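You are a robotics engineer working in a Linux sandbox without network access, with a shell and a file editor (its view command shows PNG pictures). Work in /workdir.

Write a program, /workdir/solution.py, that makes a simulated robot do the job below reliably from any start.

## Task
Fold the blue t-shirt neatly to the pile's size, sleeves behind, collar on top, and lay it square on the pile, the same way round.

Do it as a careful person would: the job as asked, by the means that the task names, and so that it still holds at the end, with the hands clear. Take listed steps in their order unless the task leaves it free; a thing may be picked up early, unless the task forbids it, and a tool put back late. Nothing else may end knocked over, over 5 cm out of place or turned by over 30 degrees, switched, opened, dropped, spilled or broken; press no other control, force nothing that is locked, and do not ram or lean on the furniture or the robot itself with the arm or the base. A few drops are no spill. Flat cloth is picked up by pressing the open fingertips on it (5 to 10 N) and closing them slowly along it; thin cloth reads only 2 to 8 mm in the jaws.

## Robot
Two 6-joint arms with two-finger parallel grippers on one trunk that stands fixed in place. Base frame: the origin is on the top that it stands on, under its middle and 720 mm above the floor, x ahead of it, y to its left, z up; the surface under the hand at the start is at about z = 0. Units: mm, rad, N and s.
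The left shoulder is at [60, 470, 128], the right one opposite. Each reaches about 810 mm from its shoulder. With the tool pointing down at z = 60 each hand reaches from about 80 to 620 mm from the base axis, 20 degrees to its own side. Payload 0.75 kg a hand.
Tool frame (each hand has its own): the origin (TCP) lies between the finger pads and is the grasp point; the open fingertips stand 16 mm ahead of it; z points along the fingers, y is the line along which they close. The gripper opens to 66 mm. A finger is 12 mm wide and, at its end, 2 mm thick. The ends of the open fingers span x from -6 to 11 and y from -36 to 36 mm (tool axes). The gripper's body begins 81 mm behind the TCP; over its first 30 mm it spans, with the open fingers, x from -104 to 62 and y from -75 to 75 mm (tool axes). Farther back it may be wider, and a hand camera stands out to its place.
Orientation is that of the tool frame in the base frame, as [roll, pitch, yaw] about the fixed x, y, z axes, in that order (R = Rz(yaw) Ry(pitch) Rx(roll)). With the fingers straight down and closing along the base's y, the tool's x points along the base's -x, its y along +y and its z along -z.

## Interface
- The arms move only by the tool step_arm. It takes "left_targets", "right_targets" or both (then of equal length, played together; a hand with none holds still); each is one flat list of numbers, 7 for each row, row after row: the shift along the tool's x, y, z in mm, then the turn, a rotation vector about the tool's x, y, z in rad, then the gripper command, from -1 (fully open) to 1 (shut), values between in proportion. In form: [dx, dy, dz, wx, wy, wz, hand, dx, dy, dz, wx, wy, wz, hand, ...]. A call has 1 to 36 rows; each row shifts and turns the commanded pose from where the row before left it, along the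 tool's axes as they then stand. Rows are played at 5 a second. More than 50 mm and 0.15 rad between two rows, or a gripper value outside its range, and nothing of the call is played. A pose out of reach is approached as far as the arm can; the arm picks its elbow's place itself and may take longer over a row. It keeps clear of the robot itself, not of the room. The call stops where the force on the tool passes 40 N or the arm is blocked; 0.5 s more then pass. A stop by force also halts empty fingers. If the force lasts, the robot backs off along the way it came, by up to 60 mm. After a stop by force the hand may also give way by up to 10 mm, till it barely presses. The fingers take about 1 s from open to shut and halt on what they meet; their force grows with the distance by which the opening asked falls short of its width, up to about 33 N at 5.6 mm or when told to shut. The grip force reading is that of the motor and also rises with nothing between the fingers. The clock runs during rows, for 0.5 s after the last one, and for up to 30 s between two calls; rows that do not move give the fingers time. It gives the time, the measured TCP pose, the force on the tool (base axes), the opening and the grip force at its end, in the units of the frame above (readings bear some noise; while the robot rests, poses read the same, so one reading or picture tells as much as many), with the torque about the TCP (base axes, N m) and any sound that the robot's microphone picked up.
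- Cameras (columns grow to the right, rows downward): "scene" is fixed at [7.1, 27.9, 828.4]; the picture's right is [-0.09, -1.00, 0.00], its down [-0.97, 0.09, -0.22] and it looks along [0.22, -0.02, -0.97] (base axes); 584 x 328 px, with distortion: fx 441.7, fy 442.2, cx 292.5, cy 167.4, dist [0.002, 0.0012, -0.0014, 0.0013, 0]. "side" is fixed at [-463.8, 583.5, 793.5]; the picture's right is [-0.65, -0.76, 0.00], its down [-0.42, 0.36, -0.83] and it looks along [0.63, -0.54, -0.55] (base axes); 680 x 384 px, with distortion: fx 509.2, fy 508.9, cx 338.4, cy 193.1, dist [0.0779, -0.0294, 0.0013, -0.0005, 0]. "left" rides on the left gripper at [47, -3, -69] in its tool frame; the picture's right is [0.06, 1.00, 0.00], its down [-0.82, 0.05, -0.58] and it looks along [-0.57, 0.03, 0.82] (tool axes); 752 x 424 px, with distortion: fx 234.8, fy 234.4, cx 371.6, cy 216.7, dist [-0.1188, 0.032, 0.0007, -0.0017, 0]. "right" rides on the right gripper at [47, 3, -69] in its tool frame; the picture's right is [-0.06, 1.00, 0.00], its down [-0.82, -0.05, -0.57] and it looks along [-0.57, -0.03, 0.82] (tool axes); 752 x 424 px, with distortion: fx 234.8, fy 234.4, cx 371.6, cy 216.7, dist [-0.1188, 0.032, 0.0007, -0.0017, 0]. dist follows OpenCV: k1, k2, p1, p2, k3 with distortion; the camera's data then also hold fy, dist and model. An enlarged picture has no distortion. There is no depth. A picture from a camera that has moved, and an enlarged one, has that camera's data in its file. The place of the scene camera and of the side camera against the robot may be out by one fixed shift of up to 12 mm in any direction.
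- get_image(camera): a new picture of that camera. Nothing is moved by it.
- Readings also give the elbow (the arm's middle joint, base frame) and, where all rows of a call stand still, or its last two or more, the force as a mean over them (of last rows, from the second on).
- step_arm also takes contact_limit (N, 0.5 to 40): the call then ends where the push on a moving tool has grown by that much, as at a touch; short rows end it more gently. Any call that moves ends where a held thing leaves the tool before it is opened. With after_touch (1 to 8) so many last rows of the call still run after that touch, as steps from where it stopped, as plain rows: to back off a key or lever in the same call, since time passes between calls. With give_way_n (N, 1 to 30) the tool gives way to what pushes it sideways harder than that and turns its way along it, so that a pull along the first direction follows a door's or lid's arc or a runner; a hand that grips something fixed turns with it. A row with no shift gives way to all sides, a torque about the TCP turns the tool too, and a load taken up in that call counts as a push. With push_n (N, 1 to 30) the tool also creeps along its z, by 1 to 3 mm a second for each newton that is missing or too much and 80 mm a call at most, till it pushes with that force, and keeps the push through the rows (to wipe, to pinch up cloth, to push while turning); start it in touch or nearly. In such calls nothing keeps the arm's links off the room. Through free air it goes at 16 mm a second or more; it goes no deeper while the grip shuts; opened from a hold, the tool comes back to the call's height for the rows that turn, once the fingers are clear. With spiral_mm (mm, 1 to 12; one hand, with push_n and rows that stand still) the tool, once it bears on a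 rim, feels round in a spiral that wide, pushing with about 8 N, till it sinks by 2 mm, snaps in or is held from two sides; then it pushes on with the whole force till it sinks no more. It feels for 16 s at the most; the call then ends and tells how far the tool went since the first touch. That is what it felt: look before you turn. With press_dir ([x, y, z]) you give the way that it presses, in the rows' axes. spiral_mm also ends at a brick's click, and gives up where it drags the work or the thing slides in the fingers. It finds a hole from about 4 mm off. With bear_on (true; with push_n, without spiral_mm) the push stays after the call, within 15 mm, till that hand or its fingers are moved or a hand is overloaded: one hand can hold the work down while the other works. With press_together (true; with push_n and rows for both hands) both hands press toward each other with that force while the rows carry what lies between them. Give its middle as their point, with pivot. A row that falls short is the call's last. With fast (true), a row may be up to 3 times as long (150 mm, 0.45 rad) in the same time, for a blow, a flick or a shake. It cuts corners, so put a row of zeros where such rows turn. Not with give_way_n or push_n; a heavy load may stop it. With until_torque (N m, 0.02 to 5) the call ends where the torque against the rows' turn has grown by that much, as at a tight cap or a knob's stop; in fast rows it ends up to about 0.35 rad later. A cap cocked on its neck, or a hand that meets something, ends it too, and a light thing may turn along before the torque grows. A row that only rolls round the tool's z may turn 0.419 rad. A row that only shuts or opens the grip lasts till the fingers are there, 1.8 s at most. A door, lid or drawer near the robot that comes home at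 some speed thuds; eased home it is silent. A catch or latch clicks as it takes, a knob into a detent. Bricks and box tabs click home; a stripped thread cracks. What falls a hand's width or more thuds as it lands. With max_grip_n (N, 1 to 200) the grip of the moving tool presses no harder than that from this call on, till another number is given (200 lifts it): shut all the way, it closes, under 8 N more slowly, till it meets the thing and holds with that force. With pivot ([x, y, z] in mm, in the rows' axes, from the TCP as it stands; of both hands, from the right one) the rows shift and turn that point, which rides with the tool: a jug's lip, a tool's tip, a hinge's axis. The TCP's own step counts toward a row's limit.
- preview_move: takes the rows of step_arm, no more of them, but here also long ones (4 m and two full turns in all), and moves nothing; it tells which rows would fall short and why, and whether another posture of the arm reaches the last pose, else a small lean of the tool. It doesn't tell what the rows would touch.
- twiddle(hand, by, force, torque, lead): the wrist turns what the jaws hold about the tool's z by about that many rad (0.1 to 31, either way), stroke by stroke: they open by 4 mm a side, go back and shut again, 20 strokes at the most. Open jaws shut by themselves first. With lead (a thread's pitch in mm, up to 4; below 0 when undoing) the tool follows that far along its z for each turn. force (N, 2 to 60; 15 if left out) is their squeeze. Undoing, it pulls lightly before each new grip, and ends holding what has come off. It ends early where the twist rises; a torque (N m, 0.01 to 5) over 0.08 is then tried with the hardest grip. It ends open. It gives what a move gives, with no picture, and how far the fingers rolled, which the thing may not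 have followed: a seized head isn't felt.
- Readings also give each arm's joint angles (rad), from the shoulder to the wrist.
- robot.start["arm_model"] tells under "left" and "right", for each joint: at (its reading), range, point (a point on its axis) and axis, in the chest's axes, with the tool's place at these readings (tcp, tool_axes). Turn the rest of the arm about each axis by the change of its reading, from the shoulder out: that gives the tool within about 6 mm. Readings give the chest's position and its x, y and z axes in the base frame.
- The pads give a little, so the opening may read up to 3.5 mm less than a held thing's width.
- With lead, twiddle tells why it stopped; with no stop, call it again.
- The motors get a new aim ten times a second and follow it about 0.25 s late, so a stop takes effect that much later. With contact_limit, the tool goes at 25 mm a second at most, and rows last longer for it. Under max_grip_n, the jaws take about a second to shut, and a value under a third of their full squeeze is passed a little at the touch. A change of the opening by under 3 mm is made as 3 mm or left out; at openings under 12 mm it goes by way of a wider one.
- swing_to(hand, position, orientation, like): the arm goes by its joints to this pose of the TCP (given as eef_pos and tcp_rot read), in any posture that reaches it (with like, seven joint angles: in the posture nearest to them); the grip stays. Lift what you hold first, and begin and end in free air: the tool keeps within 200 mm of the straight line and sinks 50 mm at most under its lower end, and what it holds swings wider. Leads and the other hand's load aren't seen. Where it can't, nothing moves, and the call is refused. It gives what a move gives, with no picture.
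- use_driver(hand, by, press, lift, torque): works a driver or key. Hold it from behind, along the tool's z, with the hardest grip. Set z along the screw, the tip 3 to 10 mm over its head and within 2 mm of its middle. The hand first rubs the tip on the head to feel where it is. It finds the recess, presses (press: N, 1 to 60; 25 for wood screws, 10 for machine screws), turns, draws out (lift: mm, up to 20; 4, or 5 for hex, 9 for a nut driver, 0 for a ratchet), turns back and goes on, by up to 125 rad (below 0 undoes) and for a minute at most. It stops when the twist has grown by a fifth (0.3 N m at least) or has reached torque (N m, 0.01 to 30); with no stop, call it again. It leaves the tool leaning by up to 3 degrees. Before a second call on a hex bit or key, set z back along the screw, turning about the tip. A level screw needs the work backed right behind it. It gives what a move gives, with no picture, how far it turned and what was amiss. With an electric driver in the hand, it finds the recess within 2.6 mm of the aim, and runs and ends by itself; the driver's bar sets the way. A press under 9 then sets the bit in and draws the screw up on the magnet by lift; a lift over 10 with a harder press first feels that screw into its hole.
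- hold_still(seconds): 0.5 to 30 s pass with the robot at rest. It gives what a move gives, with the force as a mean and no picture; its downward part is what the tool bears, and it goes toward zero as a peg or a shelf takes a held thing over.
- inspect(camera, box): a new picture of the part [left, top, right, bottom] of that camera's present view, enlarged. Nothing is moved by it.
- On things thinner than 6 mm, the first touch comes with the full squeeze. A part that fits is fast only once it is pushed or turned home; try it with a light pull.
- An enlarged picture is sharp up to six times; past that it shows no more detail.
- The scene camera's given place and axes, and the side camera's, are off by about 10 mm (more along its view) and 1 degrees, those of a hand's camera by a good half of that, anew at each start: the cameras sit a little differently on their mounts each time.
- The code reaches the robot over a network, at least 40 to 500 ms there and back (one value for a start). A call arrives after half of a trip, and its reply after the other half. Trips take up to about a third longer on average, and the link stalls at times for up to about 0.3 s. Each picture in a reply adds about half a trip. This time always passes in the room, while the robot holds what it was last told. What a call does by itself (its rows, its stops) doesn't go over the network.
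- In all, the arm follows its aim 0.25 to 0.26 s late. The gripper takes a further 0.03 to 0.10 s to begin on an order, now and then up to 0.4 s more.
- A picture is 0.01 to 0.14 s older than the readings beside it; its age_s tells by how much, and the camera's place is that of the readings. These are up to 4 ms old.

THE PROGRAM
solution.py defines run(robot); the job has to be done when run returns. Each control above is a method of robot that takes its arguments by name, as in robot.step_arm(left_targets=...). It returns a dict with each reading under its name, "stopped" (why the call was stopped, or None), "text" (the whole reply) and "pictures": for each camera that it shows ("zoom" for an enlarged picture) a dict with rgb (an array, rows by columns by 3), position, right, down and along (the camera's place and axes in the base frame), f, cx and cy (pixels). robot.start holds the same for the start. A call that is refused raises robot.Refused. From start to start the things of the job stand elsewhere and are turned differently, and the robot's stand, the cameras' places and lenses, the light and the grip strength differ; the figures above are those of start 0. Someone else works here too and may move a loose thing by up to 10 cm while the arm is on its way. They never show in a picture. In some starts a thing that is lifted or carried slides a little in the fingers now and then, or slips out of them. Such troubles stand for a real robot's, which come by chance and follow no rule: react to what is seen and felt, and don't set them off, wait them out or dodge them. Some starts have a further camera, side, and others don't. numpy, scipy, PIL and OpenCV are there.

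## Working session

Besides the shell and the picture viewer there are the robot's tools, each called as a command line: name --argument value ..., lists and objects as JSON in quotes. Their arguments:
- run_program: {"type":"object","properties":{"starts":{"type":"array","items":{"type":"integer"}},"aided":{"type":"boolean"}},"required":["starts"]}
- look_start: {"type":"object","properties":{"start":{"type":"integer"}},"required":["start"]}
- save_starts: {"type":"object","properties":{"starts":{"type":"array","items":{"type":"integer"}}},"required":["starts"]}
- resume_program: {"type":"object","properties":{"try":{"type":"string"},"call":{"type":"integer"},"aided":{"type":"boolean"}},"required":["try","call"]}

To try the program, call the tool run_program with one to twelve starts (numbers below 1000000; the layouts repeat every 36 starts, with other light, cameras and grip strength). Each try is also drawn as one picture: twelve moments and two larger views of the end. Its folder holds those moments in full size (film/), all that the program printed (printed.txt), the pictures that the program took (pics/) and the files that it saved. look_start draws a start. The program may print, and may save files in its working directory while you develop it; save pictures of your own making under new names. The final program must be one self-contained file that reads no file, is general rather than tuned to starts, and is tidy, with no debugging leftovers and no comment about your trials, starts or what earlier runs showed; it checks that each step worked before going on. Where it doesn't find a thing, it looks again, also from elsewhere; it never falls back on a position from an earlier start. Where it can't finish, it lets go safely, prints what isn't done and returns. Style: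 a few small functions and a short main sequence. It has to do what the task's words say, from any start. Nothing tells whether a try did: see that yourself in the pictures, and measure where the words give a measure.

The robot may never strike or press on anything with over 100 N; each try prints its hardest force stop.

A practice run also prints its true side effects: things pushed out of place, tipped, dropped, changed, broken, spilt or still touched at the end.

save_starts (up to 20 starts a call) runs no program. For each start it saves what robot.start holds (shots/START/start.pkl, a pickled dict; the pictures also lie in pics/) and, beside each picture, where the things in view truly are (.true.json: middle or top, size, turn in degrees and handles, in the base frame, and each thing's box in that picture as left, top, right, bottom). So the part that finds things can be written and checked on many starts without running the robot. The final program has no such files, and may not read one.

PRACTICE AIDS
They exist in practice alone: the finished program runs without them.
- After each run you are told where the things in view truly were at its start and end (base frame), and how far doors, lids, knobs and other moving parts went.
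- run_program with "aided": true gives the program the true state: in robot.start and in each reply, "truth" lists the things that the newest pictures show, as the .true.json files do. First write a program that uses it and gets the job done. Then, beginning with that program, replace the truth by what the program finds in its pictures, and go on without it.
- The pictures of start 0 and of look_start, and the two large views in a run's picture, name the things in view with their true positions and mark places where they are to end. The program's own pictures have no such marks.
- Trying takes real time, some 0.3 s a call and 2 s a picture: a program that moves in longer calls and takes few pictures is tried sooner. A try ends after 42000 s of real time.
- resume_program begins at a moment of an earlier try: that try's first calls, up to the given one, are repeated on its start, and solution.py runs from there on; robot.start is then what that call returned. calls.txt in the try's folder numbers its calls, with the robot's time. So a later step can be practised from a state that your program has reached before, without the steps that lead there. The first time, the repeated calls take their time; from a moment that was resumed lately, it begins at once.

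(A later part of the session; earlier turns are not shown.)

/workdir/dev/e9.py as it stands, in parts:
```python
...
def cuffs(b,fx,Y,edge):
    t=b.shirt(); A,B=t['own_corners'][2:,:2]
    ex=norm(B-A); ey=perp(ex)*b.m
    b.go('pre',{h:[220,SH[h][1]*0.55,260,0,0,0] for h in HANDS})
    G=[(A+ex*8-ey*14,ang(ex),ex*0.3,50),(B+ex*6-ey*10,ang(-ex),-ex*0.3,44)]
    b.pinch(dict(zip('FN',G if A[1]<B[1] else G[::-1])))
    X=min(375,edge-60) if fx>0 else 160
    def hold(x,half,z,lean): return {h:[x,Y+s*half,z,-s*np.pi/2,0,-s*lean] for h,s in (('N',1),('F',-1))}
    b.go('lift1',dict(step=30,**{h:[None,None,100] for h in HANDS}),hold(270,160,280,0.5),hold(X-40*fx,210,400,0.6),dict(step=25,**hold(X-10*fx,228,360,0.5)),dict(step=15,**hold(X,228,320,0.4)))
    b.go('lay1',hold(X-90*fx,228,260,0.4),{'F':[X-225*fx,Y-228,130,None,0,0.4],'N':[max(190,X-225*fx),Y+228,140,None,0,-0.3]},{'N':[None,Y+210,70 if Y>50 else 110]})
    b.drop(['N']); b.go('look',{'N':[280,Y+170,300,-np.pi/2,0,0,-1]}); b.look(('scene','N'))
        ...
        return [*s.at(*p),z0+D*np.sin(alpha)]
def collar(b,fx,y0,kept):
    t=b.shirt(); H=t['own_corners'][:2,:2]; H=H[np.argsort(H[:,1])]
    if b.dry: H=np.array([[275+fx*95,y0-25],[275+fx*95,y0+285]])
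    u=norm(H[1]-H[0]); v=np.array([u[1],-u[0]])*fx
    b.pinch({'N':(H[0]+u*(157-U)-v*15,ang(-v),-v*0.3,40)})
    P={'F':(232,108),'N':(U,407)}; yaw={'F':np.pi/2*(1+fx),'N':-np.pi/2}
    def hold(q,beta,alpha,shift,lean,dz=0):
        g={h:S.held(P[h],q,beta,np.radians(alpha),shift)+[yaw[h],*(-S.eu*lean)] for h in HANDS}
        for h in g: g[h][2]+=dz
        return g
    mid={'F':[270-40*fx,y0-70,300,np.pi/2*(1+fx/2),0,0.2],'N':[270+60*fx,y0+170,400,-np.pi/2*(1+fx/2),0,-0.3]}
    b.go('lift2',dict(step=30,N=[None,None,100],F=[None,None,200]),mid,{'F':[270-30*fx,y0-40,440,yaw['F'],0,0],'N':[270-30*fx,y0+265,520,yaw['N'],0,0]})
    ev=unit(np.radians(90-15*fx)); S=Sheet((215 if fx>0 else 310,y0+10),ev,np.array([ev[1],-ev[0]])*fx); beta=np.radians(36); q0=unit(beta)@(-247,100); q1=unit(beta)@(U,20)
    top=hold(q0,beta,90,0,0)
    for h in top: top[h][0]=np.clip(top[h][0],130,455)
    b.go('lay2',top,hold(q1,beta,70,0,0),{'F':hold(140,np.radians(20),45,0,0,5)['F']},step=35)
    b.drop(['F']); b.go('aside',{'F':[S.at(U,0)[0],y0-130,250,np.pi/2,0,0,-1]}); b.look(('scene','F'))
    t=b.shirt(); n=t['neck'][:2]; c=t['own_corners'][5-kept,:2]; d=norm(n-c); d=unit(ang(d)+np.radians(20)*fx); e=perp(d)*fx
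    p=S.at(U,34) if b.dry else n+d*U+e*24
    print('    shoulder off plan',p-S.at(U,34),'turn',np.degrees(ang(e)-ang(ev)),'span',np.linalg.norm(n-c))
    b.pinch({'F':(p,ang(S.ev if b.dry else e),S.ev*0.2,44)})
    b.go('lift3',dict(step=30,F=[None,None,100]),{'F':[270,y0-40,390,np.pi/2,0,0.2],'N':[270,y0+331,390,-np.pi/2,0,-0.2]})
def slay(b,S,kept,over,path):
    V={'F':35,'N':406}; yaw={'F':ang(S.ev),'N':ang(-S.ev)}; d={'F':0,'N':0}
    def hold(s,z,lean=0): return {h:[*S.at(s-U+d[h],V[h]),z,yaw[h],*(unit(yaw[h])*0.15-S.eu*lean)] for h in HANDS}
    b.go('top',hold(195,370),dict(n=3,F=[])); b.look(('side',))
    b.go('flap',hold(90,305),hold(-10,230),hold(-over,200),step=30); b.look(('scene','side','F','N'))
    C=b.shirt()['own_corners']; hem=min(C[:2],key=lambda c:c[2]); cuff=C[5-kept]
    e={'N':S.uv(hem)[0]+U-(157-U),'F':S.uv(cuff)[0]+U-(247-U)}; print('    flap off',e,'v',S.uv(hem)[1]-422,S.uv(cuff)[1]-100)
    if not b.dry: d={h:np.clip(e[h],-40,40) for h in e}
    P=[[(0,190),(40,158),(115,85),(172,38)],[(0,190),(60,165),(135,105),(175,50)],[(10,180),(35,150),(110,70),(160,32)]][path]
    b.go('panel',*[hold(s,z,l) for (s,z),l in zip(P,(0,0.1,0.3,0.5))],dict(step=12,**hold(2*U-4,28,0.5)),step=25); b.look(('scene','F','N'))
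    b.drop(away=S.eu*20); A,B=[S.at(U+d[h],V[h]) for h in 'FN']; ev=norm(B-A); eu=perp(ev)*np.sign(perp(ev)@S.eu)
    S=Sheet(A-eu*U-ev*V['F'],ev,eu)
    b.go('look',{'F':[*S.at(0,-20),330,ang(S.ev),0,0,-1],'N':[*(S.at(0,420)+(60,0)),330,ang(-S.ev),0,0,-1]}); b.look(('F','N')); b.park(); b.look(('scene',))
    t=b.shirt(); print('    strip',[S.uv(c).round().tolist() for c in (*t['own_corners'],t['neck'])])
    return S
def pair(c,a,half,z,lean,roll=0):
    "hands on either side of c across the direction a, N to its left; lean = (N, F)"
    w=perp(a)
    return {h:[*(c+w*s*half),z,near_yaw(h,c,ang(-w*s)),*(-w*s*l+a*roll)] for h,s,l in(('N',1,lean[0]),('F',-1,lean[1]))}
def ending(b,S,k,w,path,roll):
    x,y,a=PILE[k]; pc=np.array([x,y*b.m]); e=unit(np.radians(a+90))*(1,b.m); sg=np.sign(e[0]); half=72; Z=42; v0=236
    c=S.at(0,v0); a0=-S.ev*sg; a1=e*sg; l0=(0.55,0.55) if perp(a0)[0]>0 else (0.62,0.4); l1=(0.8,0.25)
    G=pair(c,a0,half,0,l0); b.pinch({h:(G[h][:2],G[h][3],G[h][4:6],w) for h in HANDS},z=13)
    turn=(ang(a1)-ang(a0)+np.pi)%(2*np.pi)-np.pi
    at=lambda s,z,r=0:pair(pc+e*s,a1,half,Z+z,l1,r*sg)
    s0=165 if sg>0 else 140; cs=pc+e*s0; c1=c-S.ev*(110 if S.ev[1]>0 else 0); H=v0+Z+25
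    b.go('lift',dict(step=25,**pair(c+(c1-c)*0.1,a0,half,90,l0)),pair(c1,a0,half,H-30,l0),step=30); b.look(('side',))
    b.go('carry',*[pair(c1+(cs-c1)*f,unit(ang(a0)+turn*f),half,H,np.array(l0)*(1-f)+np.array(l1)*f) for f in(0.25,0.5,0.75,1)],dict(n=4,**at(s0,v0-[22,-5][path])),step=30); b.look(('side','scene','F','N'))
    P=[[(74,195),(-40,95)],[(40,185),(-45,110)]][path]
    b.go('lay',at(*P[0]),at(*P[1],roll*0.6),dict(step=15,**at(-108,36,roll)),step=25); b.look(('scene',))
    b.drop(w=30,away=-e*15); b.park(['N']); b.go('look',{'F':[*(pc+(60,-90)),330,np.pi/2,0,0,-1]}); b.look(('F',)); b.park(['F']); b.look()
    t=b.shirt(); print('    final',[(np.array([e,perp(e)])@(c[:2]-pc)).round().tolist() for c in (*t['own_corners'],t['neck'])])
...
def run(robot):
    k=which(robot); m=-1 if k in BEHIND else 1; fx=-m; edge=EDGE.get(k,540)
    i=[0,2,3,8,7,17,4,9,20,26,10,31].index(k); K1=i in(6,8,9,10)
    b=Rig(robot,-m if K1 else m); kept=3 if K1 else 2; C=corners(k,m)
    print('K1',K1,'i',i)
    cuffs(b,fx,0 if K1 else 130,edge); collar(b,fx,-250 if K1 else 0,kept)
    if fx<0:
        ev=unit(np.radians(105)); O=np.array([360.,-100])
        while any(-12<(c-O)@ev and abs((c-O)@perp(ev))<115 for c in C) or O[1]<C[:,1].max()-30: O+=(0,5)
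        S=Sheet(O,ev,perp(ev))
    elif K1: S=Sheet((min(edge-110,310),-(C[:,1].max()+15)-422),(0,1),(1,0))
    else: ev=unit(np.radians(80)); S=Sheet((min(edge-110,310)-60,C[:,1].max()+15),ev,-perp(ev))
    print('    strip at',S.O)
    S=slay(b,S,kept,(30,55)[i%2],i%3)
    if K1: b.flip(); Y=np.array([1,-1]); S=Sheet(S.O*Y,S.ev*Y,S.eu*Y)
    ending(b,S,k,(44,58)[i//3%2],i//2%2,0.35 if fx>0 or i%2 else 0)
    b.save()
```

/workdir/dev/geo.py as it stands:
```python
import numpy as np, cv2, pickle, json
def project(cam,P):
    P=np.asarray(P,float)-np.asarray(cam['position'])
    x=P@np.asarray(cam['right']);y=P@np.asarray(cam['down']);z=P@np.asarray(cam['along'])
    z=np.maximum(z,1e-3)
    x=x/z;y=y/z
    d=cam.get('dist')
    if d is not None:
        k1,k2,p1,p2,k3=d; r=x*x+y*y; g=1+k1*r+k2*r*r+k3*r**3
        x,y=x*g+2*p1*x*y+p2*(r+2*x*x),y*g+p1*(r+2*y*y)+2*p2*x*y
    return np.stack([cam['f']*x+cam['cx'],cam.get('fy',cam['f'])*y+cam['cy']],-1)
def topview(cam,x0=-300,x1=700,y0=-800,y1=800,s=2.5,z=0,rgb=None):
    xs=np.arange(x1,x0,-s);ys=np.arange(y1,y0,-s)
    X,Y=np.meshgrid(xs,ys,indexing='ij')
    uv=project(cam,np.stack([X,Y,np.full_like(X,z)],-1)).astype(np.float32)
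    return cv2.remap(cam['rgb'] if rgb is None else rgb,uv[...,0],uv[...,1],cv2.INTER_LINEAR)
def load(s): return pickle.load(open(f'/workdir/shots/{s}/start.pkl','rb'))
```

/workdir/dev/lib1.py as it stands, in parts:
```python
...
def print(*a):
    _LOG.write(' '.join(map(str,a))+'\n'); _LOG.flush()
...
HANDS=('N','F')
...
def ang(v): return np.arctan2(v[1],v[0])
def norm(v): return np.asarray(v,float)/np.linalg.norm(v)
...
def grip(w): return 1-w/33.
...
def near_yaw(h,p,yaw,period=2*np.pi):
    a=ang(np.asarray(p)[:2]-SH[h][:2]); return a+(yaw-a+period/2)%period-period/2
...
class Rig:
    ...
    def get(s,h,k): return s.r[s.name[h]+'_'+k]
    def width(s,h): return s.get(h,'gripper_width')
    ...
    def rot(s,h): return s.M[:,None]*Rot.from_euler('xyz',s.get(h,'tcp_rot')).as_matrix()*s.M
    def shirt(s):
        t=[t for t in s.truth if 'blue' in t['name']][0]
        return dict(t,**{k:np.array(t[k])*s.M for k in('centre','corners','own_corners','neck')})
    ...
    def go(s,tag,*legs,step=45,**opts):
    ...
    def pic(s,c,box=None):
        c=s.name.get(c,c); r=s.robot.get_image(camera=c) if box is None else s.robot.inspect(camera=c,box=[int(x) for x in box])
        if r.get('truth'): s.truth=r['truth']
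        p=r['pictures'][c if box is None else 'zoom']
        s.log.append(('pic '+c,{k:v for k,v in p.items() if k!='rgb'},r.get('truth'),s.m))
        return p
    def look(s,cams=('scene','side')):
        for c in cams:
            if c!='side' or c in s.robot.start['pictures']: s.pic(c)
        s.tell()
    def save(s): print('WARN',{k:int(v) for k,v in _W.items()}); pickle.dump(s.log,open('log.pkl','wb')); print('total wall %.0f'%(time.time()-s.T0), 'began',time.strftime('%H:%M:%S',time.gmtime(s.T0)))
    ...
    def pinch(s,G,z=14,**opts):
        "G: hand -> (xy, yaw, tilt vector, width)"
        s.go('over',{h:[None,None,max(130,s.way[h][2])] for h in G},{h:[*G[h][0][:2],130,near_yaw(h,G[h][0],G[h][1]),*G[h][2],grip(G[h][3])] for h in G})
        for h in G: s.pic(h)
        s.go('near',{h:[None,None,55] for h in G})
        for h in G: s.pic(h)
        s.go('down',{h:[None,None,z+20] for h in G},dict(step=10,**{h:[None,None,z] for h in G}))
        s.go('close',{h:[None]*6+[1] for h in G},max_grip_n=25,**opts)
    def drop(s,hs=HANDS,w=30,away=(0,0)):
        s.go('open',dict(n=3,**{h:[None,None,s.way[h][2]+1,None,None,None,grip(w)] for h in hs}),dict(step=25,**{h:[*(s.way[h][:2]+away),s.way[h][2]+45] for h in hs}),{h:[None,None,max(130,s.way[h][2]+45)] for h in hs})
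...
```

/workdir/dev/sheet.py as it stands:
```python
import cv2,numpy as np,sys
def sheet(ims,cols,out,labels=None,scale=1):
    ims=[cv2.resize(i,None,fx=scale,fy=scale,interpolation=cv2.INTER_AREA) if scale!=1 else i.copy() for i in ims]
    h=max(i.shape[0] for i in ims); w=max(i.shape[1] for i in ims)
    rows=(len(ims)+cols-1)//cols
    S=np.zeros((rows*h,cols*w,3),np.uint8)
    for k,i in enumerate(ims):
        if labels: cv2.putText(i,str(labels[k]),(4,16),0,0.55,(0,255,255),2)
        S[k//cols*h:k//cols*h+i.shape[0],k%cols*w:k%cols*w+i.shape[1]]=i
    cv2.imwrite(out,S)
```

View /workdir/view/a.png

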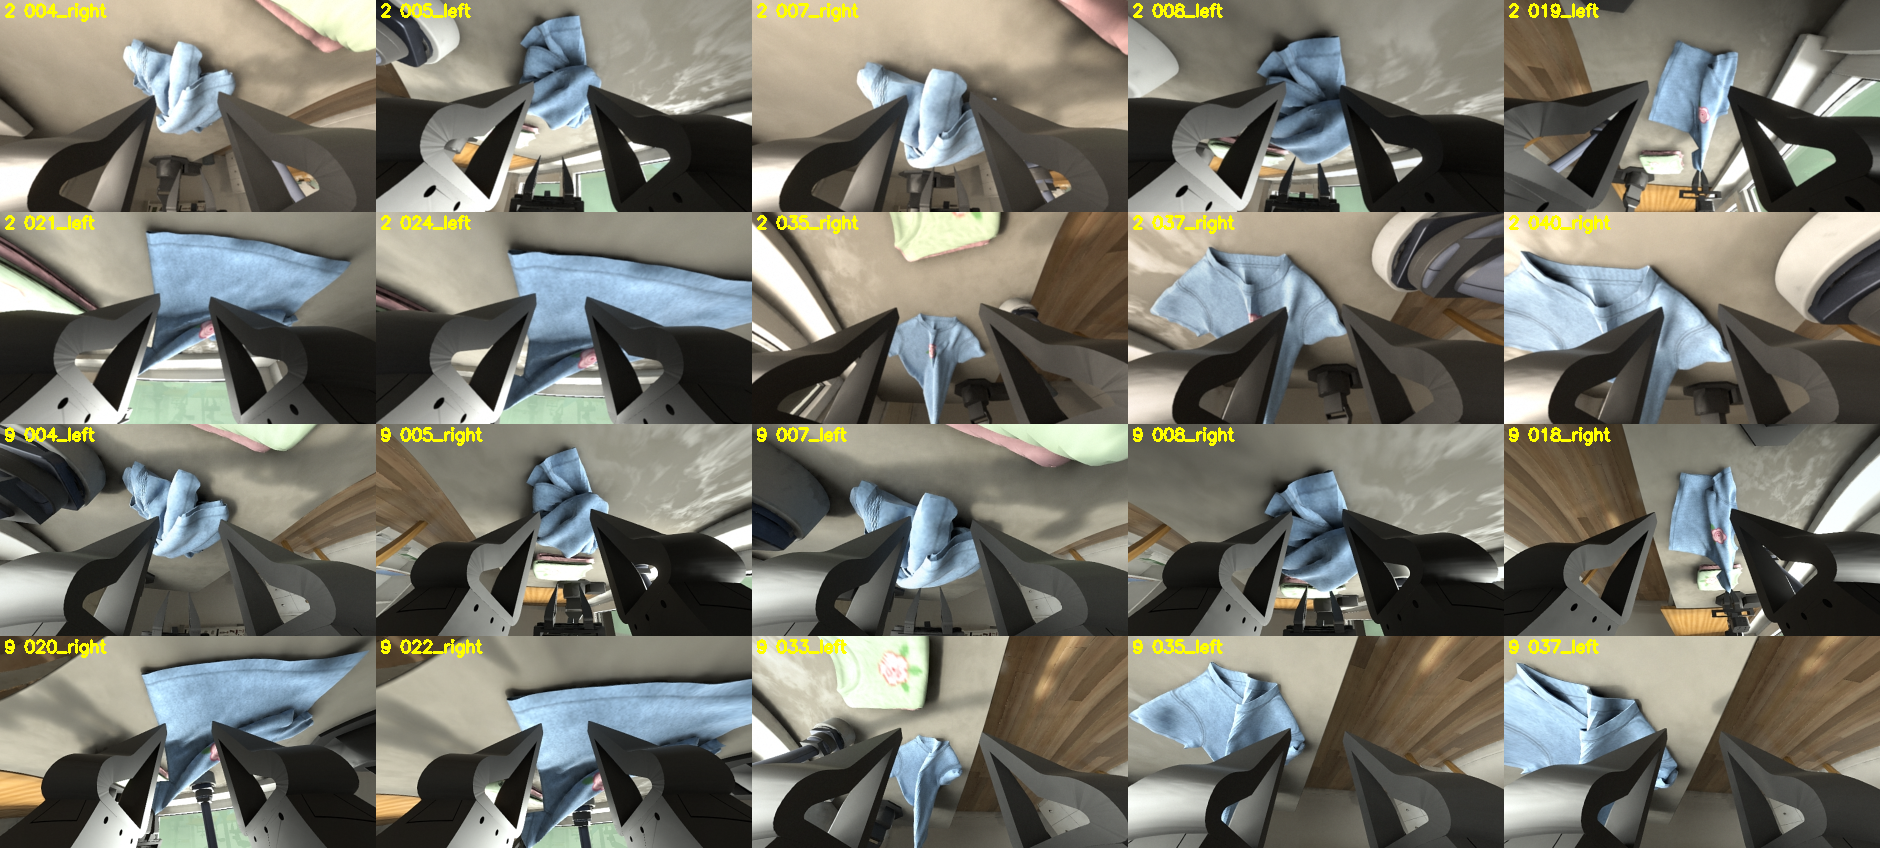

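```bash
cd /workdir/dev; python3 - <<'E'
from geo import *
from sheet import sheet
BEHIND=[4,5,9,10,11,18,20,26,27,28,29,30,31,32,33]
ims=[];lab=[]
for k in list(range(38))+[72,108]:
    s=load(k); c=dict(s['pictures']['scene']); c['rgb']=c['rgb'][...,::-1].copy()
    t=topview(c,-120,620,-560,560,4.8)
    for x in(100,480):
        for y in(-400,400): cv2.circle(t,(int((560-y)/4.8),int((620-x)/4.8)),2,(0,0,255),-1)
    ims.append(t); lab.append(f"{k}{'s' if 'side' in s['pictures'] else ''}")
sheet(ims,8,'../view/a.png',lab)
E
cat ../shots/0/pics/*scene.true.json | head -c 900
```

```text
{"time_s": 0.0, "things": [{"name": "blue t-shirt", "centre": [229.0, 65.0, 25.0], "corners": [[153.0, 161.0, 9.0], [161.0, -6.0, 26.0], [325.0, -29.0, 5.0], [229.0, 211.0, 10.0]], "top_z": 73.0, "own_corners": [[196.0, 89.0, 2.0], [222.0, 31.0, 39.0], [220.0, -44.0, 18.0], [208.0, 180.0, 1.0]], "lies_open": 0.23, "neck": [329.0, -20.0, 5.0], "box": [186, 112, 321, 208]}, {"name": "folded t-shirt", "centre": [280.0, -223.0, 31.0], "size": [189.0, 229.0, 21.0], "yaw": -78.0, "tilt": 0, "foot_top_z": [21.0, 42.0], "box": [352, 68, 468, 186]}, {"name": "folded t-shirt", "centre": [290.0, -211.0, 10.0], "size": [189.0, 229.0, 21.0], "yaw": -81.0, "tilt": 0, "foot_top_z": [-2.0, 22.0], "box": [347, 82, 385, 185]}]}
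```

View /workdir/view/a.png

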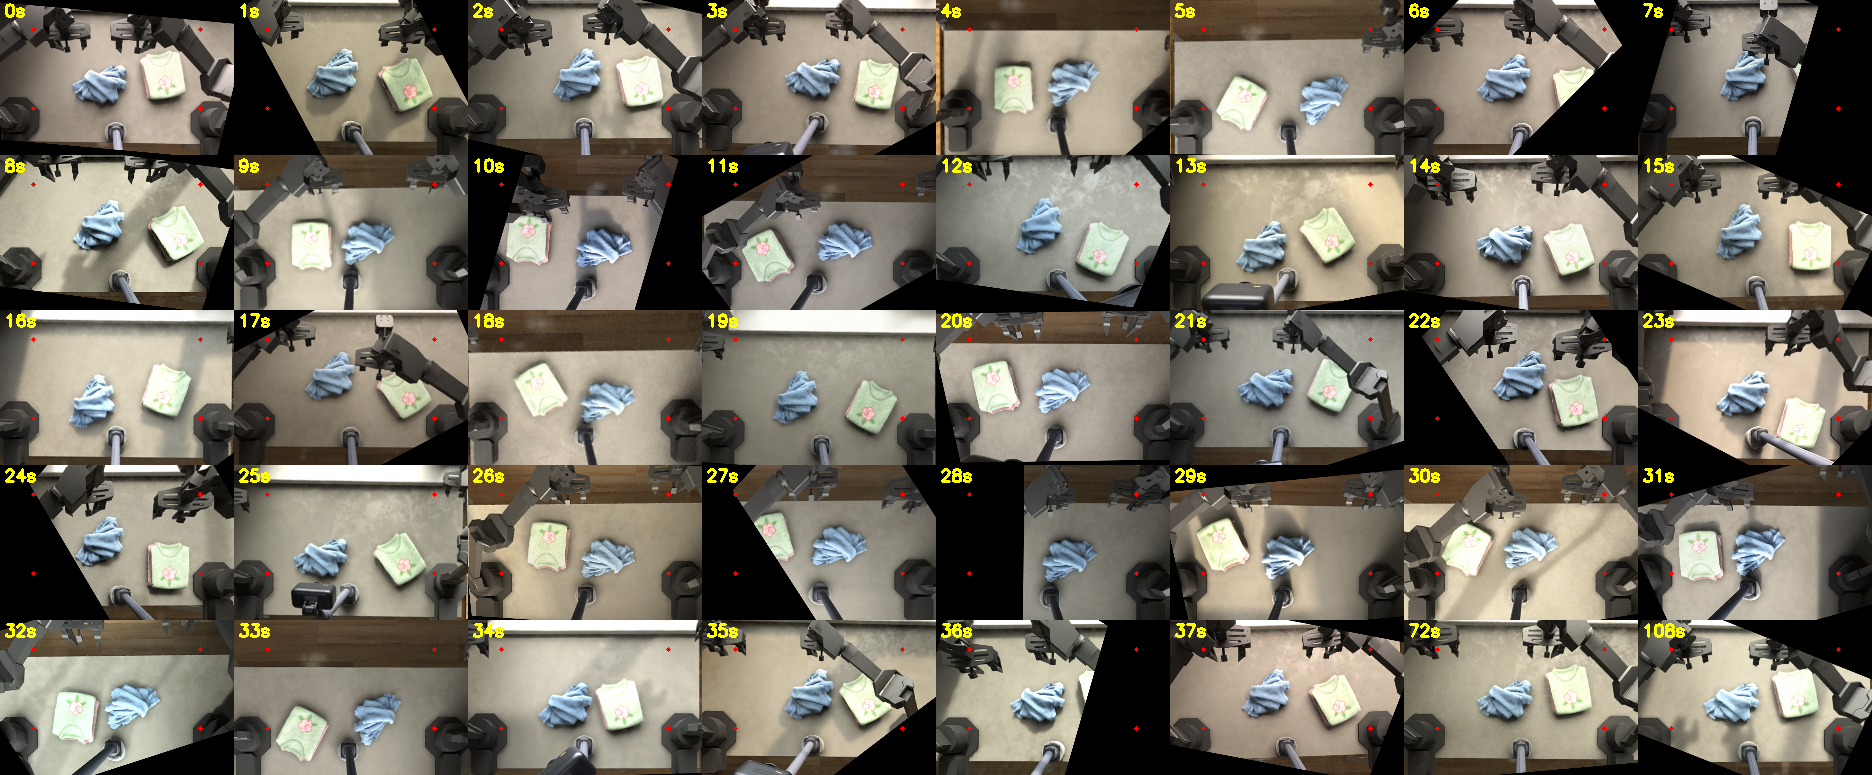

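```bash
cd /workdir/dev; cat > seg.py <<'E'
import numpy as np, cv2
def chroma(rgb):
    "log colour ratios (blue/red, green/red) against the picture's prevailing grey, and the brightness"
    v=np.log(cv2.GaussianBlur(rgb.astype(np.float32),(0,0),1.0)+12)
    c=np.dstack([v[...,2]-v[...,0],v[...,1]-v[...,0]]); light=np.exp(v).min(2)-12
    grey=(np.abs(c[...,0]+0.05)<0.22)&(np.abs(c[...,1]-c[...,0]*0.45)<0.07)&(light>50)&(light<225)
    return c-np.median(c[grey],axis=0),light
E
python3 - <<'E'
import glob,cv2,numpy as np,random
from seg import *
from sheet import sheet
random.seed(1)
fs=[f'../runs/011_start{k}/pics/' for k in (0,2,3,8,7,17,4,9,20,26,10,31)]
ims=[];lab=[]
for d in fs:
    L=sorted(glob.glob(d+'*left.png')+glob.glob(d+'*right.png'))
    for f in (L[7],L[10]):
        im=cv2.imread(f); c,l=chroma(im[...,::-1])
        v=cv2.applyColorMap(np.clip((c[...,0]+0.1)/0.6*255,0,255).astype(np.uint8),cv2.COLORMAP_JET)
        ims.append(np.vstack([im[:260],v[:260]])); lab.append(f.split('start')[-1].replace('/pics/',' ')[:-4])
sheet(ims,6,'../view/a.png',lab,0.42)
E
```

```text
(no output)
```

View /workdir/view/a.png

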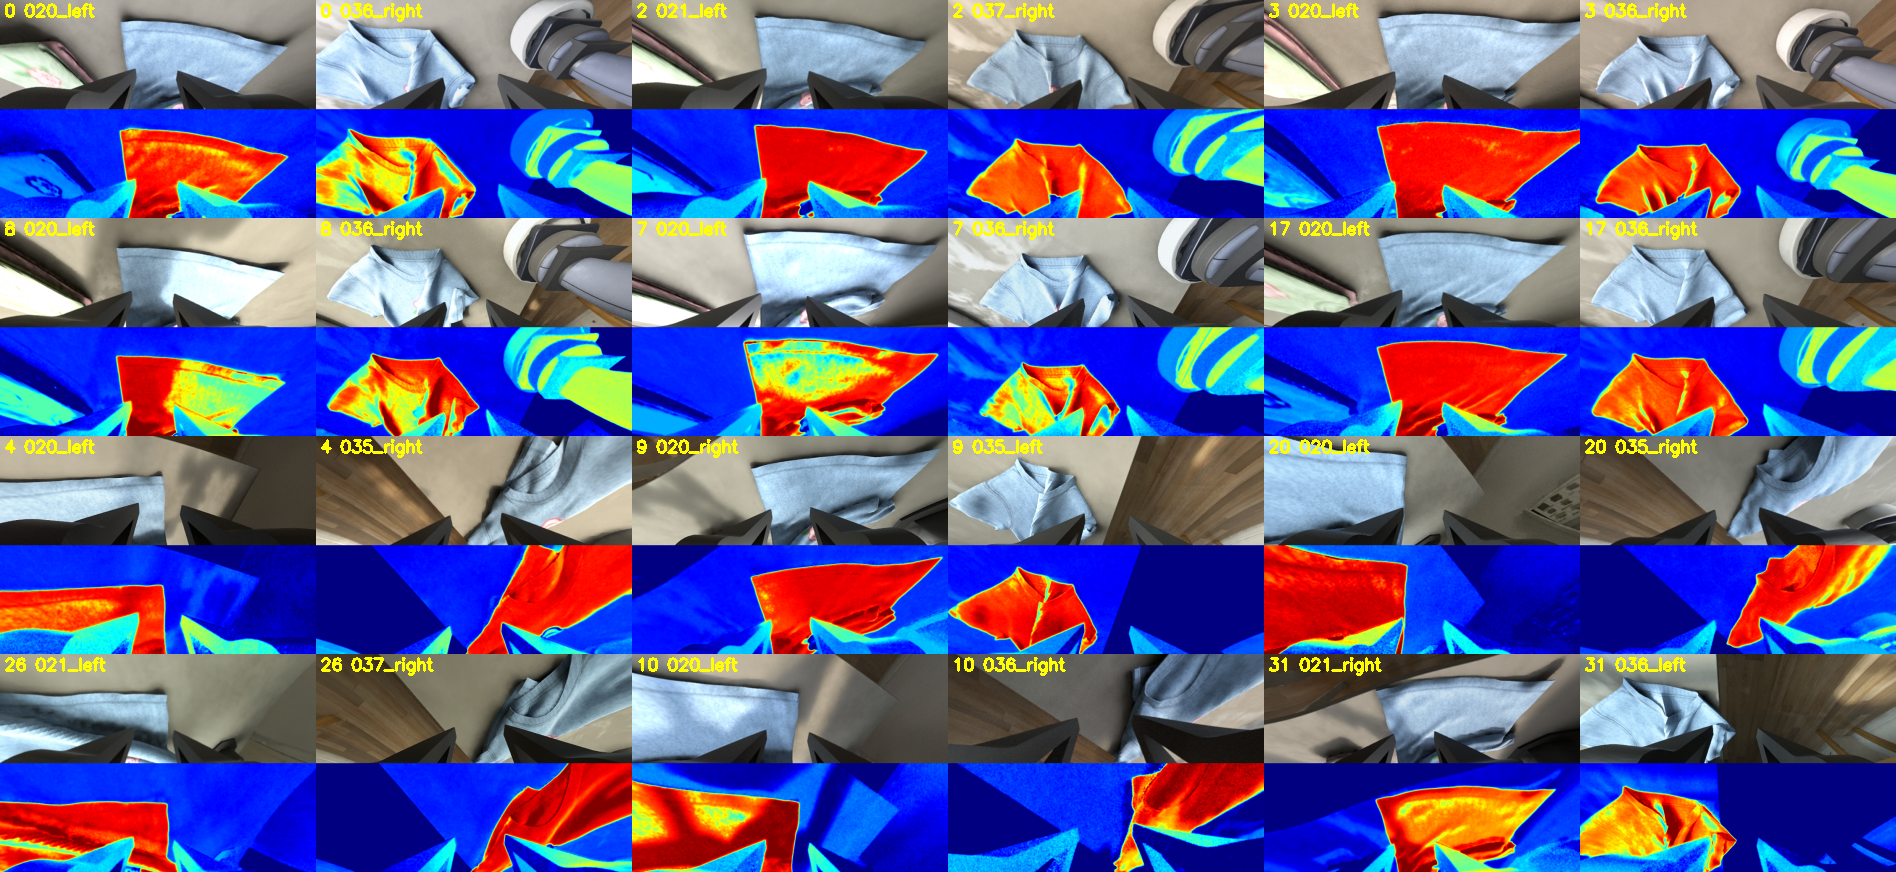

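```bash
cd /workdir/dev; cat > see.py <<'E'
def unit(a): return np.array([np.cos(a),np.sin(a)])
def turn(a): return np.array([unit(a),unit(a+np.pi/2)]).T
def project(cam,P):
    P=np.asarray(P,float)-cam['position']; z=np.maximum(P@cam['along'],1e-3); x,y=P@cam['right']/z,P@cam['down']/z
    k1,k2,p1,p2,_=cam.get('dist',[0]*5); r=np.minimum(x*x+y*y,9); g=1+k1*r+k2*r*r
    return np.stack([cam['f']*(x*g+2*p1*x*y+p2*(r+2*x*x))+cam['cx'],cam.get('fy',cam['f'])*(y*g+p1*(r+2*y*y)+2*p2*x*y)+cam['cy']],-1)
def colours(rgb):
    v=cv2.GaussianBlur(rgb.astype(np.float32),(0,0),0.8); L=np.log(v+12)
    c=np.dstack([L[...,2]-L[...,0],L[...,1]-L[...,0]])
    grey=(np.abs(c[...,0]+0.05)<0.22)&(np.abs(c[...,1]-c[...,0]*0.45)<0.07)&(v.min(2)>50)&(v.max(2)<240)
    if grey.any(): c=c-np.median(c[grey],axis=0)
    return c[...,0],c[...,1],v
def blue(rgb):
    b,g,v=colours(rgb)
    sure=(b>0.3)&(g>0.1)&(b>g); pale=(b>np.interp(v[...,2],[215,252],[0.3,0.1]))&(b>g-0.02)&(g>0.03)
    n,lab=cv2.connectedComponents((sure|pale).astype(np.uint8))
    return (np.bincount(lab[sure],minlength=n)>40)[lab]
def unhidden(cam,tool):
    "where the hand's own fingers leave the picture free; tool = (position, axes, opening)"
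    free=np.ones(cam['rgb'].shape[:2],np.uint8); p,R,w=tool
    for s in(-1,1):
        tip=project(cam,p+R@(0,s*w/2,16)); 
        cv2.fillPoly(free,[np.int32(tip+np.array([(-22*s,-42),(40*s,-30),(330*s,15),(450*s,15),(450*s,330),(0,330)]))],0)
    return free
STEP=2.
class Map:
    "a picture seen from above on a level plane: +1 where the thing is, -1 where it is not, 0 where the picture does not tell"
    def __init__(s,cam,mask,centre,reach,z,free=None,M=1):
        a=np.arange(-reach,reach+1,STEP); s.origin=np.asarray(centre,float)-reach
        X,Y=np.meshgrid(a+centre[0],a+centre[1]); s.uv=project(cam,np.dstack([X,Y,np.full_like(X,z)])*M).astype(np.float32)
        s.value=s.sample((mask*2.-1)*(1 if free is None else free))
    def sample(s,im): return cv2.remap(im.astype(np.float32),s.uv,None,cv2.INTER_LINEAR)
def stencil(outline,centre,size,band=22):
    "signed weights round an outline, within size of centre (own coordinates); returns image and its origin"
    r=int(max(size)/STEP)+12; im=np.zeros((2*r+1,2*r+1),np.uint8); cv2.fillPoly(im,[np.int32(((np.array(outline)-centre)/STEP+r)*16)],1,shift=4)
    d=(cv2.distanceTransform(im,cv2.DIST_L2,5)-cv2.distanceTransform(1-im,cv2.DIST_L2,5))*STEP
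    a=(np.arange(2*r+1)-r)*STEP; win=np.clip(3*(1-np.hypot(a/size[0],a[:,None]/size[1])),0,1)
    return (np.sign(d)*np.exp(-(d/band)**2)*win).astype(np.float32)
def fit(m,T,angles,flip=1):
    "best place and angle of stencil T's centre in map m, and the share of agreement"
    r=T.shape[0]//2; best=(-1,None,None)
    for a in angles:
        A=turn(a)@np.diag([1,flip]); W=cv2.warpAffine(T,np.c_[A,r-A@(r,r)],T.shape)
        S=cv2.matchTemplate(m.value,W,cv2.TM_CCORR)/np.abs(W).sum(); _,v,_,at=cv2.minMaxLoc(S)
        if v>best[0]: best=(v,m.origin+(np.array(at)+r)*STEP,a)
    return best
HALF=[(0,8),(30,6),(53,0),(140,43),(247,100),(199,180),(157,171),(157,422),(0,422)]
PATTERN=np.array(HALF+[(-u,v) for u,v in HALF[::-1]],float)
E
cat > ld.py <<'E'
import pickle,glob,cv2,numpy as np,json
from scipy.spatial.transform import Rotation as Rot
def pics(run,k):
    "yield (previous tag, name, cam with rgb, tool, truth, mirror)"
    d=glob.glob(f'/workdir/runs/{run}_start{k}')[0]; L=pickle.load(open(d+'/log.pkl','rb')); F=[f for f in sorted(glob.glob(d+'/pics/*.png')) if not f.split('/')[-1].startswith('000')]; i=0; out=[]; r=None; tag=''
    for e in L:
        if e[0].startswith('pic '):
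            c={k:(np.array(v) if isinstance(v,list) else v) for k,v in e[1].items()}; c['file']=F[i]; i+=1; n=e[0][4:]
            tool=(np.array(r[n+'_eef_pos']),Rot.from_euler('xyz',r[n+'_tcp_rot']).as_matrix(),r[n+'_gripper_width']) if n in('left','right') and r else None
            out.append((tag,n,c,tool,e[2],e[3] if len(e)>3 else 1))
        else: tag,r=e[0],e[1]
    return out
def rgb(c): c['rgb']=cv2.imread(c['file'])[...,::-1].copy(); return c
E
cat > t1.py <<'E'
from ld import *; from sheet import sheet
exec(open('see.py').read())
ims=[];lab=[]
for k in (0,2,3,8,7,17,9,31):
    P=[p for p in pics('011',k) if p[0] in('over','near')]
    for j in (4,5,6,7):
        tag,n,c,tool,tr,m=P[j]; rgb(c); M=np.array([1,m,1]); fx=-1 if k not in(9,31) else 1
        t=[t for t in tr if 'blue' in t['name']][0]
        mp=Map(c,blue(c['rgb']),(tool[0]*M)[:2]+(0 if j<6 else np.array([-30*fx,20])),150,4,unhidden(c,tool),M)
        if j<6: cen=np.array([130,415.]); T=stencil(PATTERN,cen,(85,60)); ev=0 if fx>0 else np.pi; tgt=(97,407); fl=-fx; fl=1 if fx<0 else -1; a0=-np.pi/2
        else: cen=np.array([68,10.]); T=stencil(PATTERN,cen,(75,50)); tgt=(97,37); fl=fx; a0=np.radians(-15 if fx>0 else 195)
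        if j<6: fl=fx
        sc,p,a=fit(mp,T,a0+np.radians(np.arange(-36,37,3)),fl); A=turn(a)@np.diag([1,fl]); W=lambda q:p+(np.array(q)-cen)@A.T
        im=mp.sample(c['rgb'][...,::-1]); im[mp.value==0]*=0.5; im=cv2.resize(im,None,fx=1.5,fy=1.5).astype(np.uint8)
        px=lambda q:np.int32((q-mp.origin)/STEP*1.5)
        cv2.polylines(im,[px(W(PATTERN))],True,(0,0,255),1); cv2.circle(im,tuple(map(int,px(W(tgt)))),3,(0,255,0),-1)
        for q in t['own_corners']+[t['neck']]: cv2.circle(im,tuple(map(int,px((q*M)[:2]))),3,(255,0,255),-1)
        ims.append(im); lab.append(f'{k} {tag} {sc:.2f}')
sheet(ims,8,'../view/a.png',lab)
E
python3 t1.py
```

```text
(no output)
```

View /workdir/view/a.png

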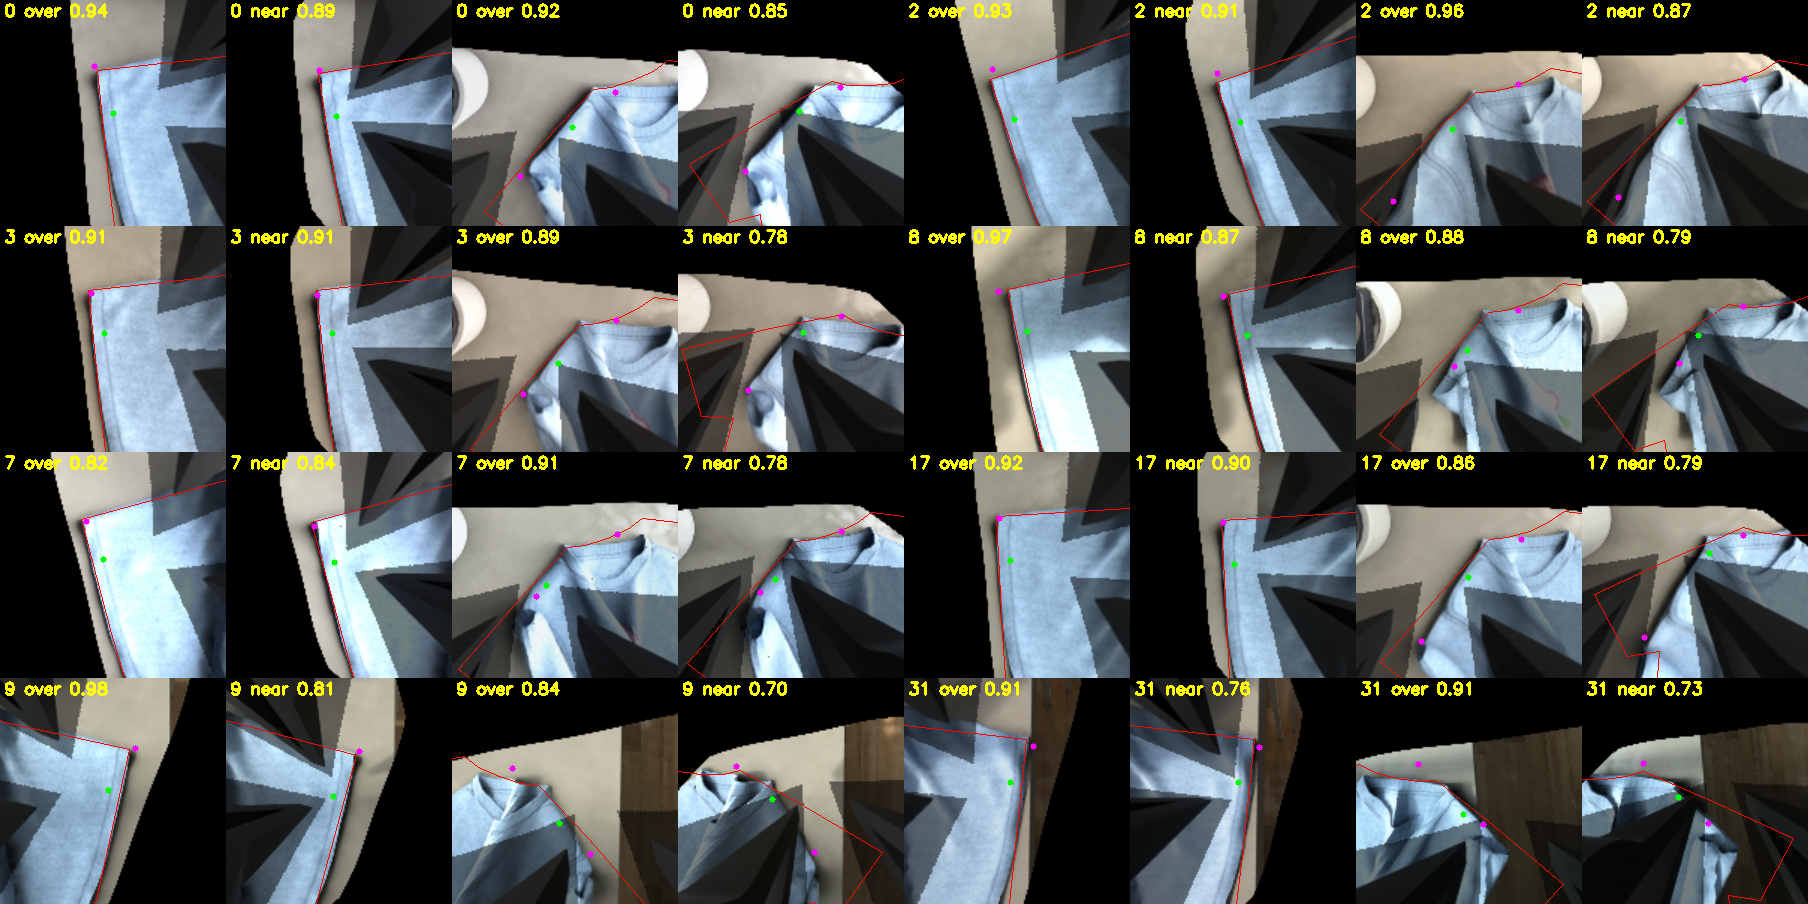

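```bash
cd /workdir/dev; python3 - <<'E'
s=open('e9.py').read()
a=s.index('def collar('); z=s.index('def slay(')
s=s[:a]+'''def view(b,h,centre,reach,z):
    c=b.pic(h); n=b.name[h]; tool=(np.array(b.r[n+'_eef_pos']),Rot.from_euler('xyz',b.r[n+'_tcp_rot']).as_matrix(),b.width(h))
    return Map(c,blue(c['rgb']),centre,reach,z,unhidden(c,tool),b.M)
def take(b,h,guess,av,flip,cen,size,tgt,inward,w,lean):
    "av: direction of v; flip +1 if v is u turned left"
    T=stencil(PATTERN,np.array(cen,float),size); a=av-flip*np.pi/2; p=np.array(guess,float); r=max(size)+24; A=turn(a)@np.diag([1,flip]); c=p+A@(np.array(cen)-tgt)
    b.go('up',{h:[None,None,max(140,b.way[h][2])]})
    for z,reach,span in((150,75,36),(110,26,9),(62,12,0)):
        e=A[:,1]*inward; b.go('over',{h:[*(p+e*(z-62)*0.1),z,near_yaw(h,p,ang(e)),*(e*0.1),-1]})
        sc,q,a2=fit(view(b,h,c,r+reach,4),T,a+np.radians(np.arange(-span,span+1,3)),flip)
        if not b.dry: print('    fit %.2f moved'%sc,q-c,'turn %.0f'%np.degrees(a2-a)); c,a=q,a2
        A=turn(a)@np.diag([1,flip]); p=c+A@(np.array(tgt)-cen)
    print('    target',p,'off guess',p-guess)
    e=A[:,1]*inward
    for i in range(3):
        b.go('down',{h:[*(p+e*7*i),36,None,*(e*lean),grip(w)],'n':2},dict(step=10,**{h:[None,None,14-2*i]})); b.go('close',{h:[None]*6+[1]},max_grip_n=25)
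        print('    cross %.0f'%np.degrees(np.arcsin(b.rot(h)[2,1])))
        if b.width(h)>1: return True
        b.go('again',{h:[None,None,40,None,None,None,grip(w)],'n':3})
def collar(b,fx,y0,kept):
    t=b.shirt(); H=t['own_corners'][:2,:2]; H=H[np.argsort(H[:,1])]
    if b.dry: H=np.array([[275+fx*40,-115],[275+fx*40,195]])
    u=norm(H[1]-H[0]); v=np.array([u[1],-u[0]])*fx
    if not take(b,'N',H[0]+u*(157-U)-v*15,ang(v),fx,(130,415),(85,60),(U,406),-1,40,0.25): return False
    yaw={'F':np.pi/2*(1+fx),'N':-np.pi/2}; X=lambda s:282+fx*s
    mid={'F':[270-40*fx,y0-70,300,np.pi/2*(1+fx/2),0,0.2],'N':[270+40*fx,y0+170,400,-np.pi/2*(1+fx/2),0,-0.3]}
    b.go('lift2',dict(step=30,N=[None,None,100],F=[None,None,200]),mid,{'F':[X(-70),y0-90,430,yaw['F'],0,0],'N':[X(-70),y0+215,530,yaw['N'],0,0]},dict(step=25,F=[X(-160),y0-120,405],N=[X(-165),y0+198,480]))
    b.go('lay2',dict(F=[X(-130),y0-100,290],N=[X(-140),y0+216,365]),dict(F=[X(160),y0+105,70],N=[X(-20),y0+360,150]),step=35)
    b.drop(['F']); b.go('aside',{'F':[X(40),y0-20,170,np.pi/2,0,0,-1]}); b.look(('scene',))
    if not take(b,'F',(X(35),y0+30),np.pi/2,fx,(68,10),(75,50),(U,37),1,44,0.2): return False
    b.go('lift3',dict(step=30,F=[None,None,100],N=[None,None,200]),{'F':[280,y0-20,390,np.pi/2,0,0.2],'N':[280,y0+348,390,-np.pi/2,0,-0.2]})
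    return True
'''+s[z:]
s=s.replace("X=min(375,edge-60) if fx>0 else 160","X=min(375,edge-60) if fx>0 else 160\n    if Y<100: X=315")
s=s.replace("70 if Y>50 else 110","70 if Y>100 else 110").replace("{'F':[X-225*fx,Y-228,130,None,0,0.4]","{'F':[max(135,X-225*fx),Y-228,140,None,0,0.4]")
s=s.replace("V={'F':35,'N':406}","V={'F':37,'N':406}")
s=s.replace("    G=pair(c,a0,half,0,l0); b.pinch({h:(G[h][:2],G[h][3],G[h][4:6],w) for h in HANDS},z=13)\n","    G=pair(c,a0,half,0,l0); b.pinch({h:(G[h][:2],G[h][3],G[h][4:6],w) for h in HANDS},z=13)\n    print('    cross',[round(np.degrees(np.arcsin(b.rot(h)[2,1]))) for h in HANDS])\n    if max(map(b.width,HANDS))<1: return\n")
s=s.replace("K1=i in(6,8,9,10)","K1=i in(6,8,9,10,11)")
s=s.replace("cuffs(b,fx,0 if K1 else 130,edge); collar(b,fx,-250 if K1 else 0,kept)","cuffs(b,fx,65 if K1 else 130,edge)\n    if not collar(b,fx,-200 if K1 else 0,kept): return b.save()")
s=s.replace("O[1]<C[:,1].max()-30","O[1]<C[:,1].max()-5")
open('e10.py','w').write(s)
E
cat lib1.py see.py e10.py > ../solution.py; cat > dry.sh <<'E'
for k in "$@"; do python3 fake.py $k; echo $k unreach $(grep -c UNREACH /tmp/log.txt) $(grep "strip at" /tmp/log.txt) $(grep cross /tmp/log.txt) $(grep clock /tmp/log.txt | tail -1 | cut -d' ' -f5) $(grep WARN /tmp/log.txt | sed 's/WARN//' | tr -d "'(){} " | tr ',' ' ' | awk '{for(i=1;i<NF;i+=2){split($(i+1),a,":"); if(a[2]+0<-18) printf "%s/%s ",$i,$(i+1)}}'); done
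E
bash dry.sh 0 2 3 8 7 17 4 9 20 26 10 31; grep -n "def turn\|turn=" e10.py
```

```text
0 unreach 0 strip at [360. -90.] cross -0 cross 0 cross [0, 0] 94.7 lift1/baseN:-42 over/hands:-27 lift2/hands:-22
2 unreach 0 strip at [ 360. -100.] cross -0 cross 0 cross [0, 0] 95.7 lift1/baseN:-42 over/hands:-27 lift2/hands:-22 lay/baseF:-46 open/baseF:-50 park/baseF:-50 look/baseF:-45
3 unreach 0 strip at [ 360. -100.] cross -0 cross -0 cross [0, 0] 94.7 lift1/baseN:-42 over/hands:-27 lift2/hands:-22 lay/baseF:-33 open/baseF:-33 park/baseF:-32 look/baseF:-30
8 unreach 0 strip at [360. -75.] cross 0 cross 0 cross [0, 0] 96.9 lift1/baseN:-42 over/hands:-27 lift2/hands:-22 lay/baseF:-38 open/baseF:-53 park/baseF:-53 look/baseF:-25
7 unreach 0 strip at [ 360. -100.] cross 0 cross 0 cross [0, 0] 96.5 lift1/baseN:-42 over/hands:-27 lift2/hands:-22 open/baseF:-24 park/baseF:-24
17 unreach 0 strip at [360. -60.] cross -0 cross -0 cross [0, 1] 96.7 lift1/baseN:-42 over/hands:-27 lift2/hands:-22 lay/baseF:-31 open/baseF:-46 park/baseF:-46 look/baseF:-20
4 unreach 0 strip at [ 310. -329.1] cross 3 cross 0 cross [0, 0] 93.3 over/hands:-22 carry/poleN:-19
9 unreach 0 strip at [250. -67.9] cross 3 cross 0 cross [0, -33] 94.1 over/hands:-27 lift2/hands:-24 carry/poleN:-21
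20 unreach 0 strip at [ 310. -276.4] cross 3 cross 0 cross [3, 0] 93.1 over/hands:-22 lift/hands:-19 carry/hands:-20 carry/baseF:-30 lay/baseF:-30
26 unreach 0 strip at [ 310. -369.9] cross 3 cross -0 cross [0, 5] 93.1 over/hands:-22
10 unreach 0 strip at [ 305. -280.1] cross 3 cross -0 cross [2, 0] 92.5 over/hands:-22 carry/hands:-19 carry/baseF:-42 lay/baseF:-41
31 unreach 0 strip at [ 310. -319.1] cross 3 cross 0 cross [0, 0] 93.1 over/hands:-22
79:    turn=(ang(a1)-ang(a0)+np.pi)%(2*np.pi)-np.pi
```

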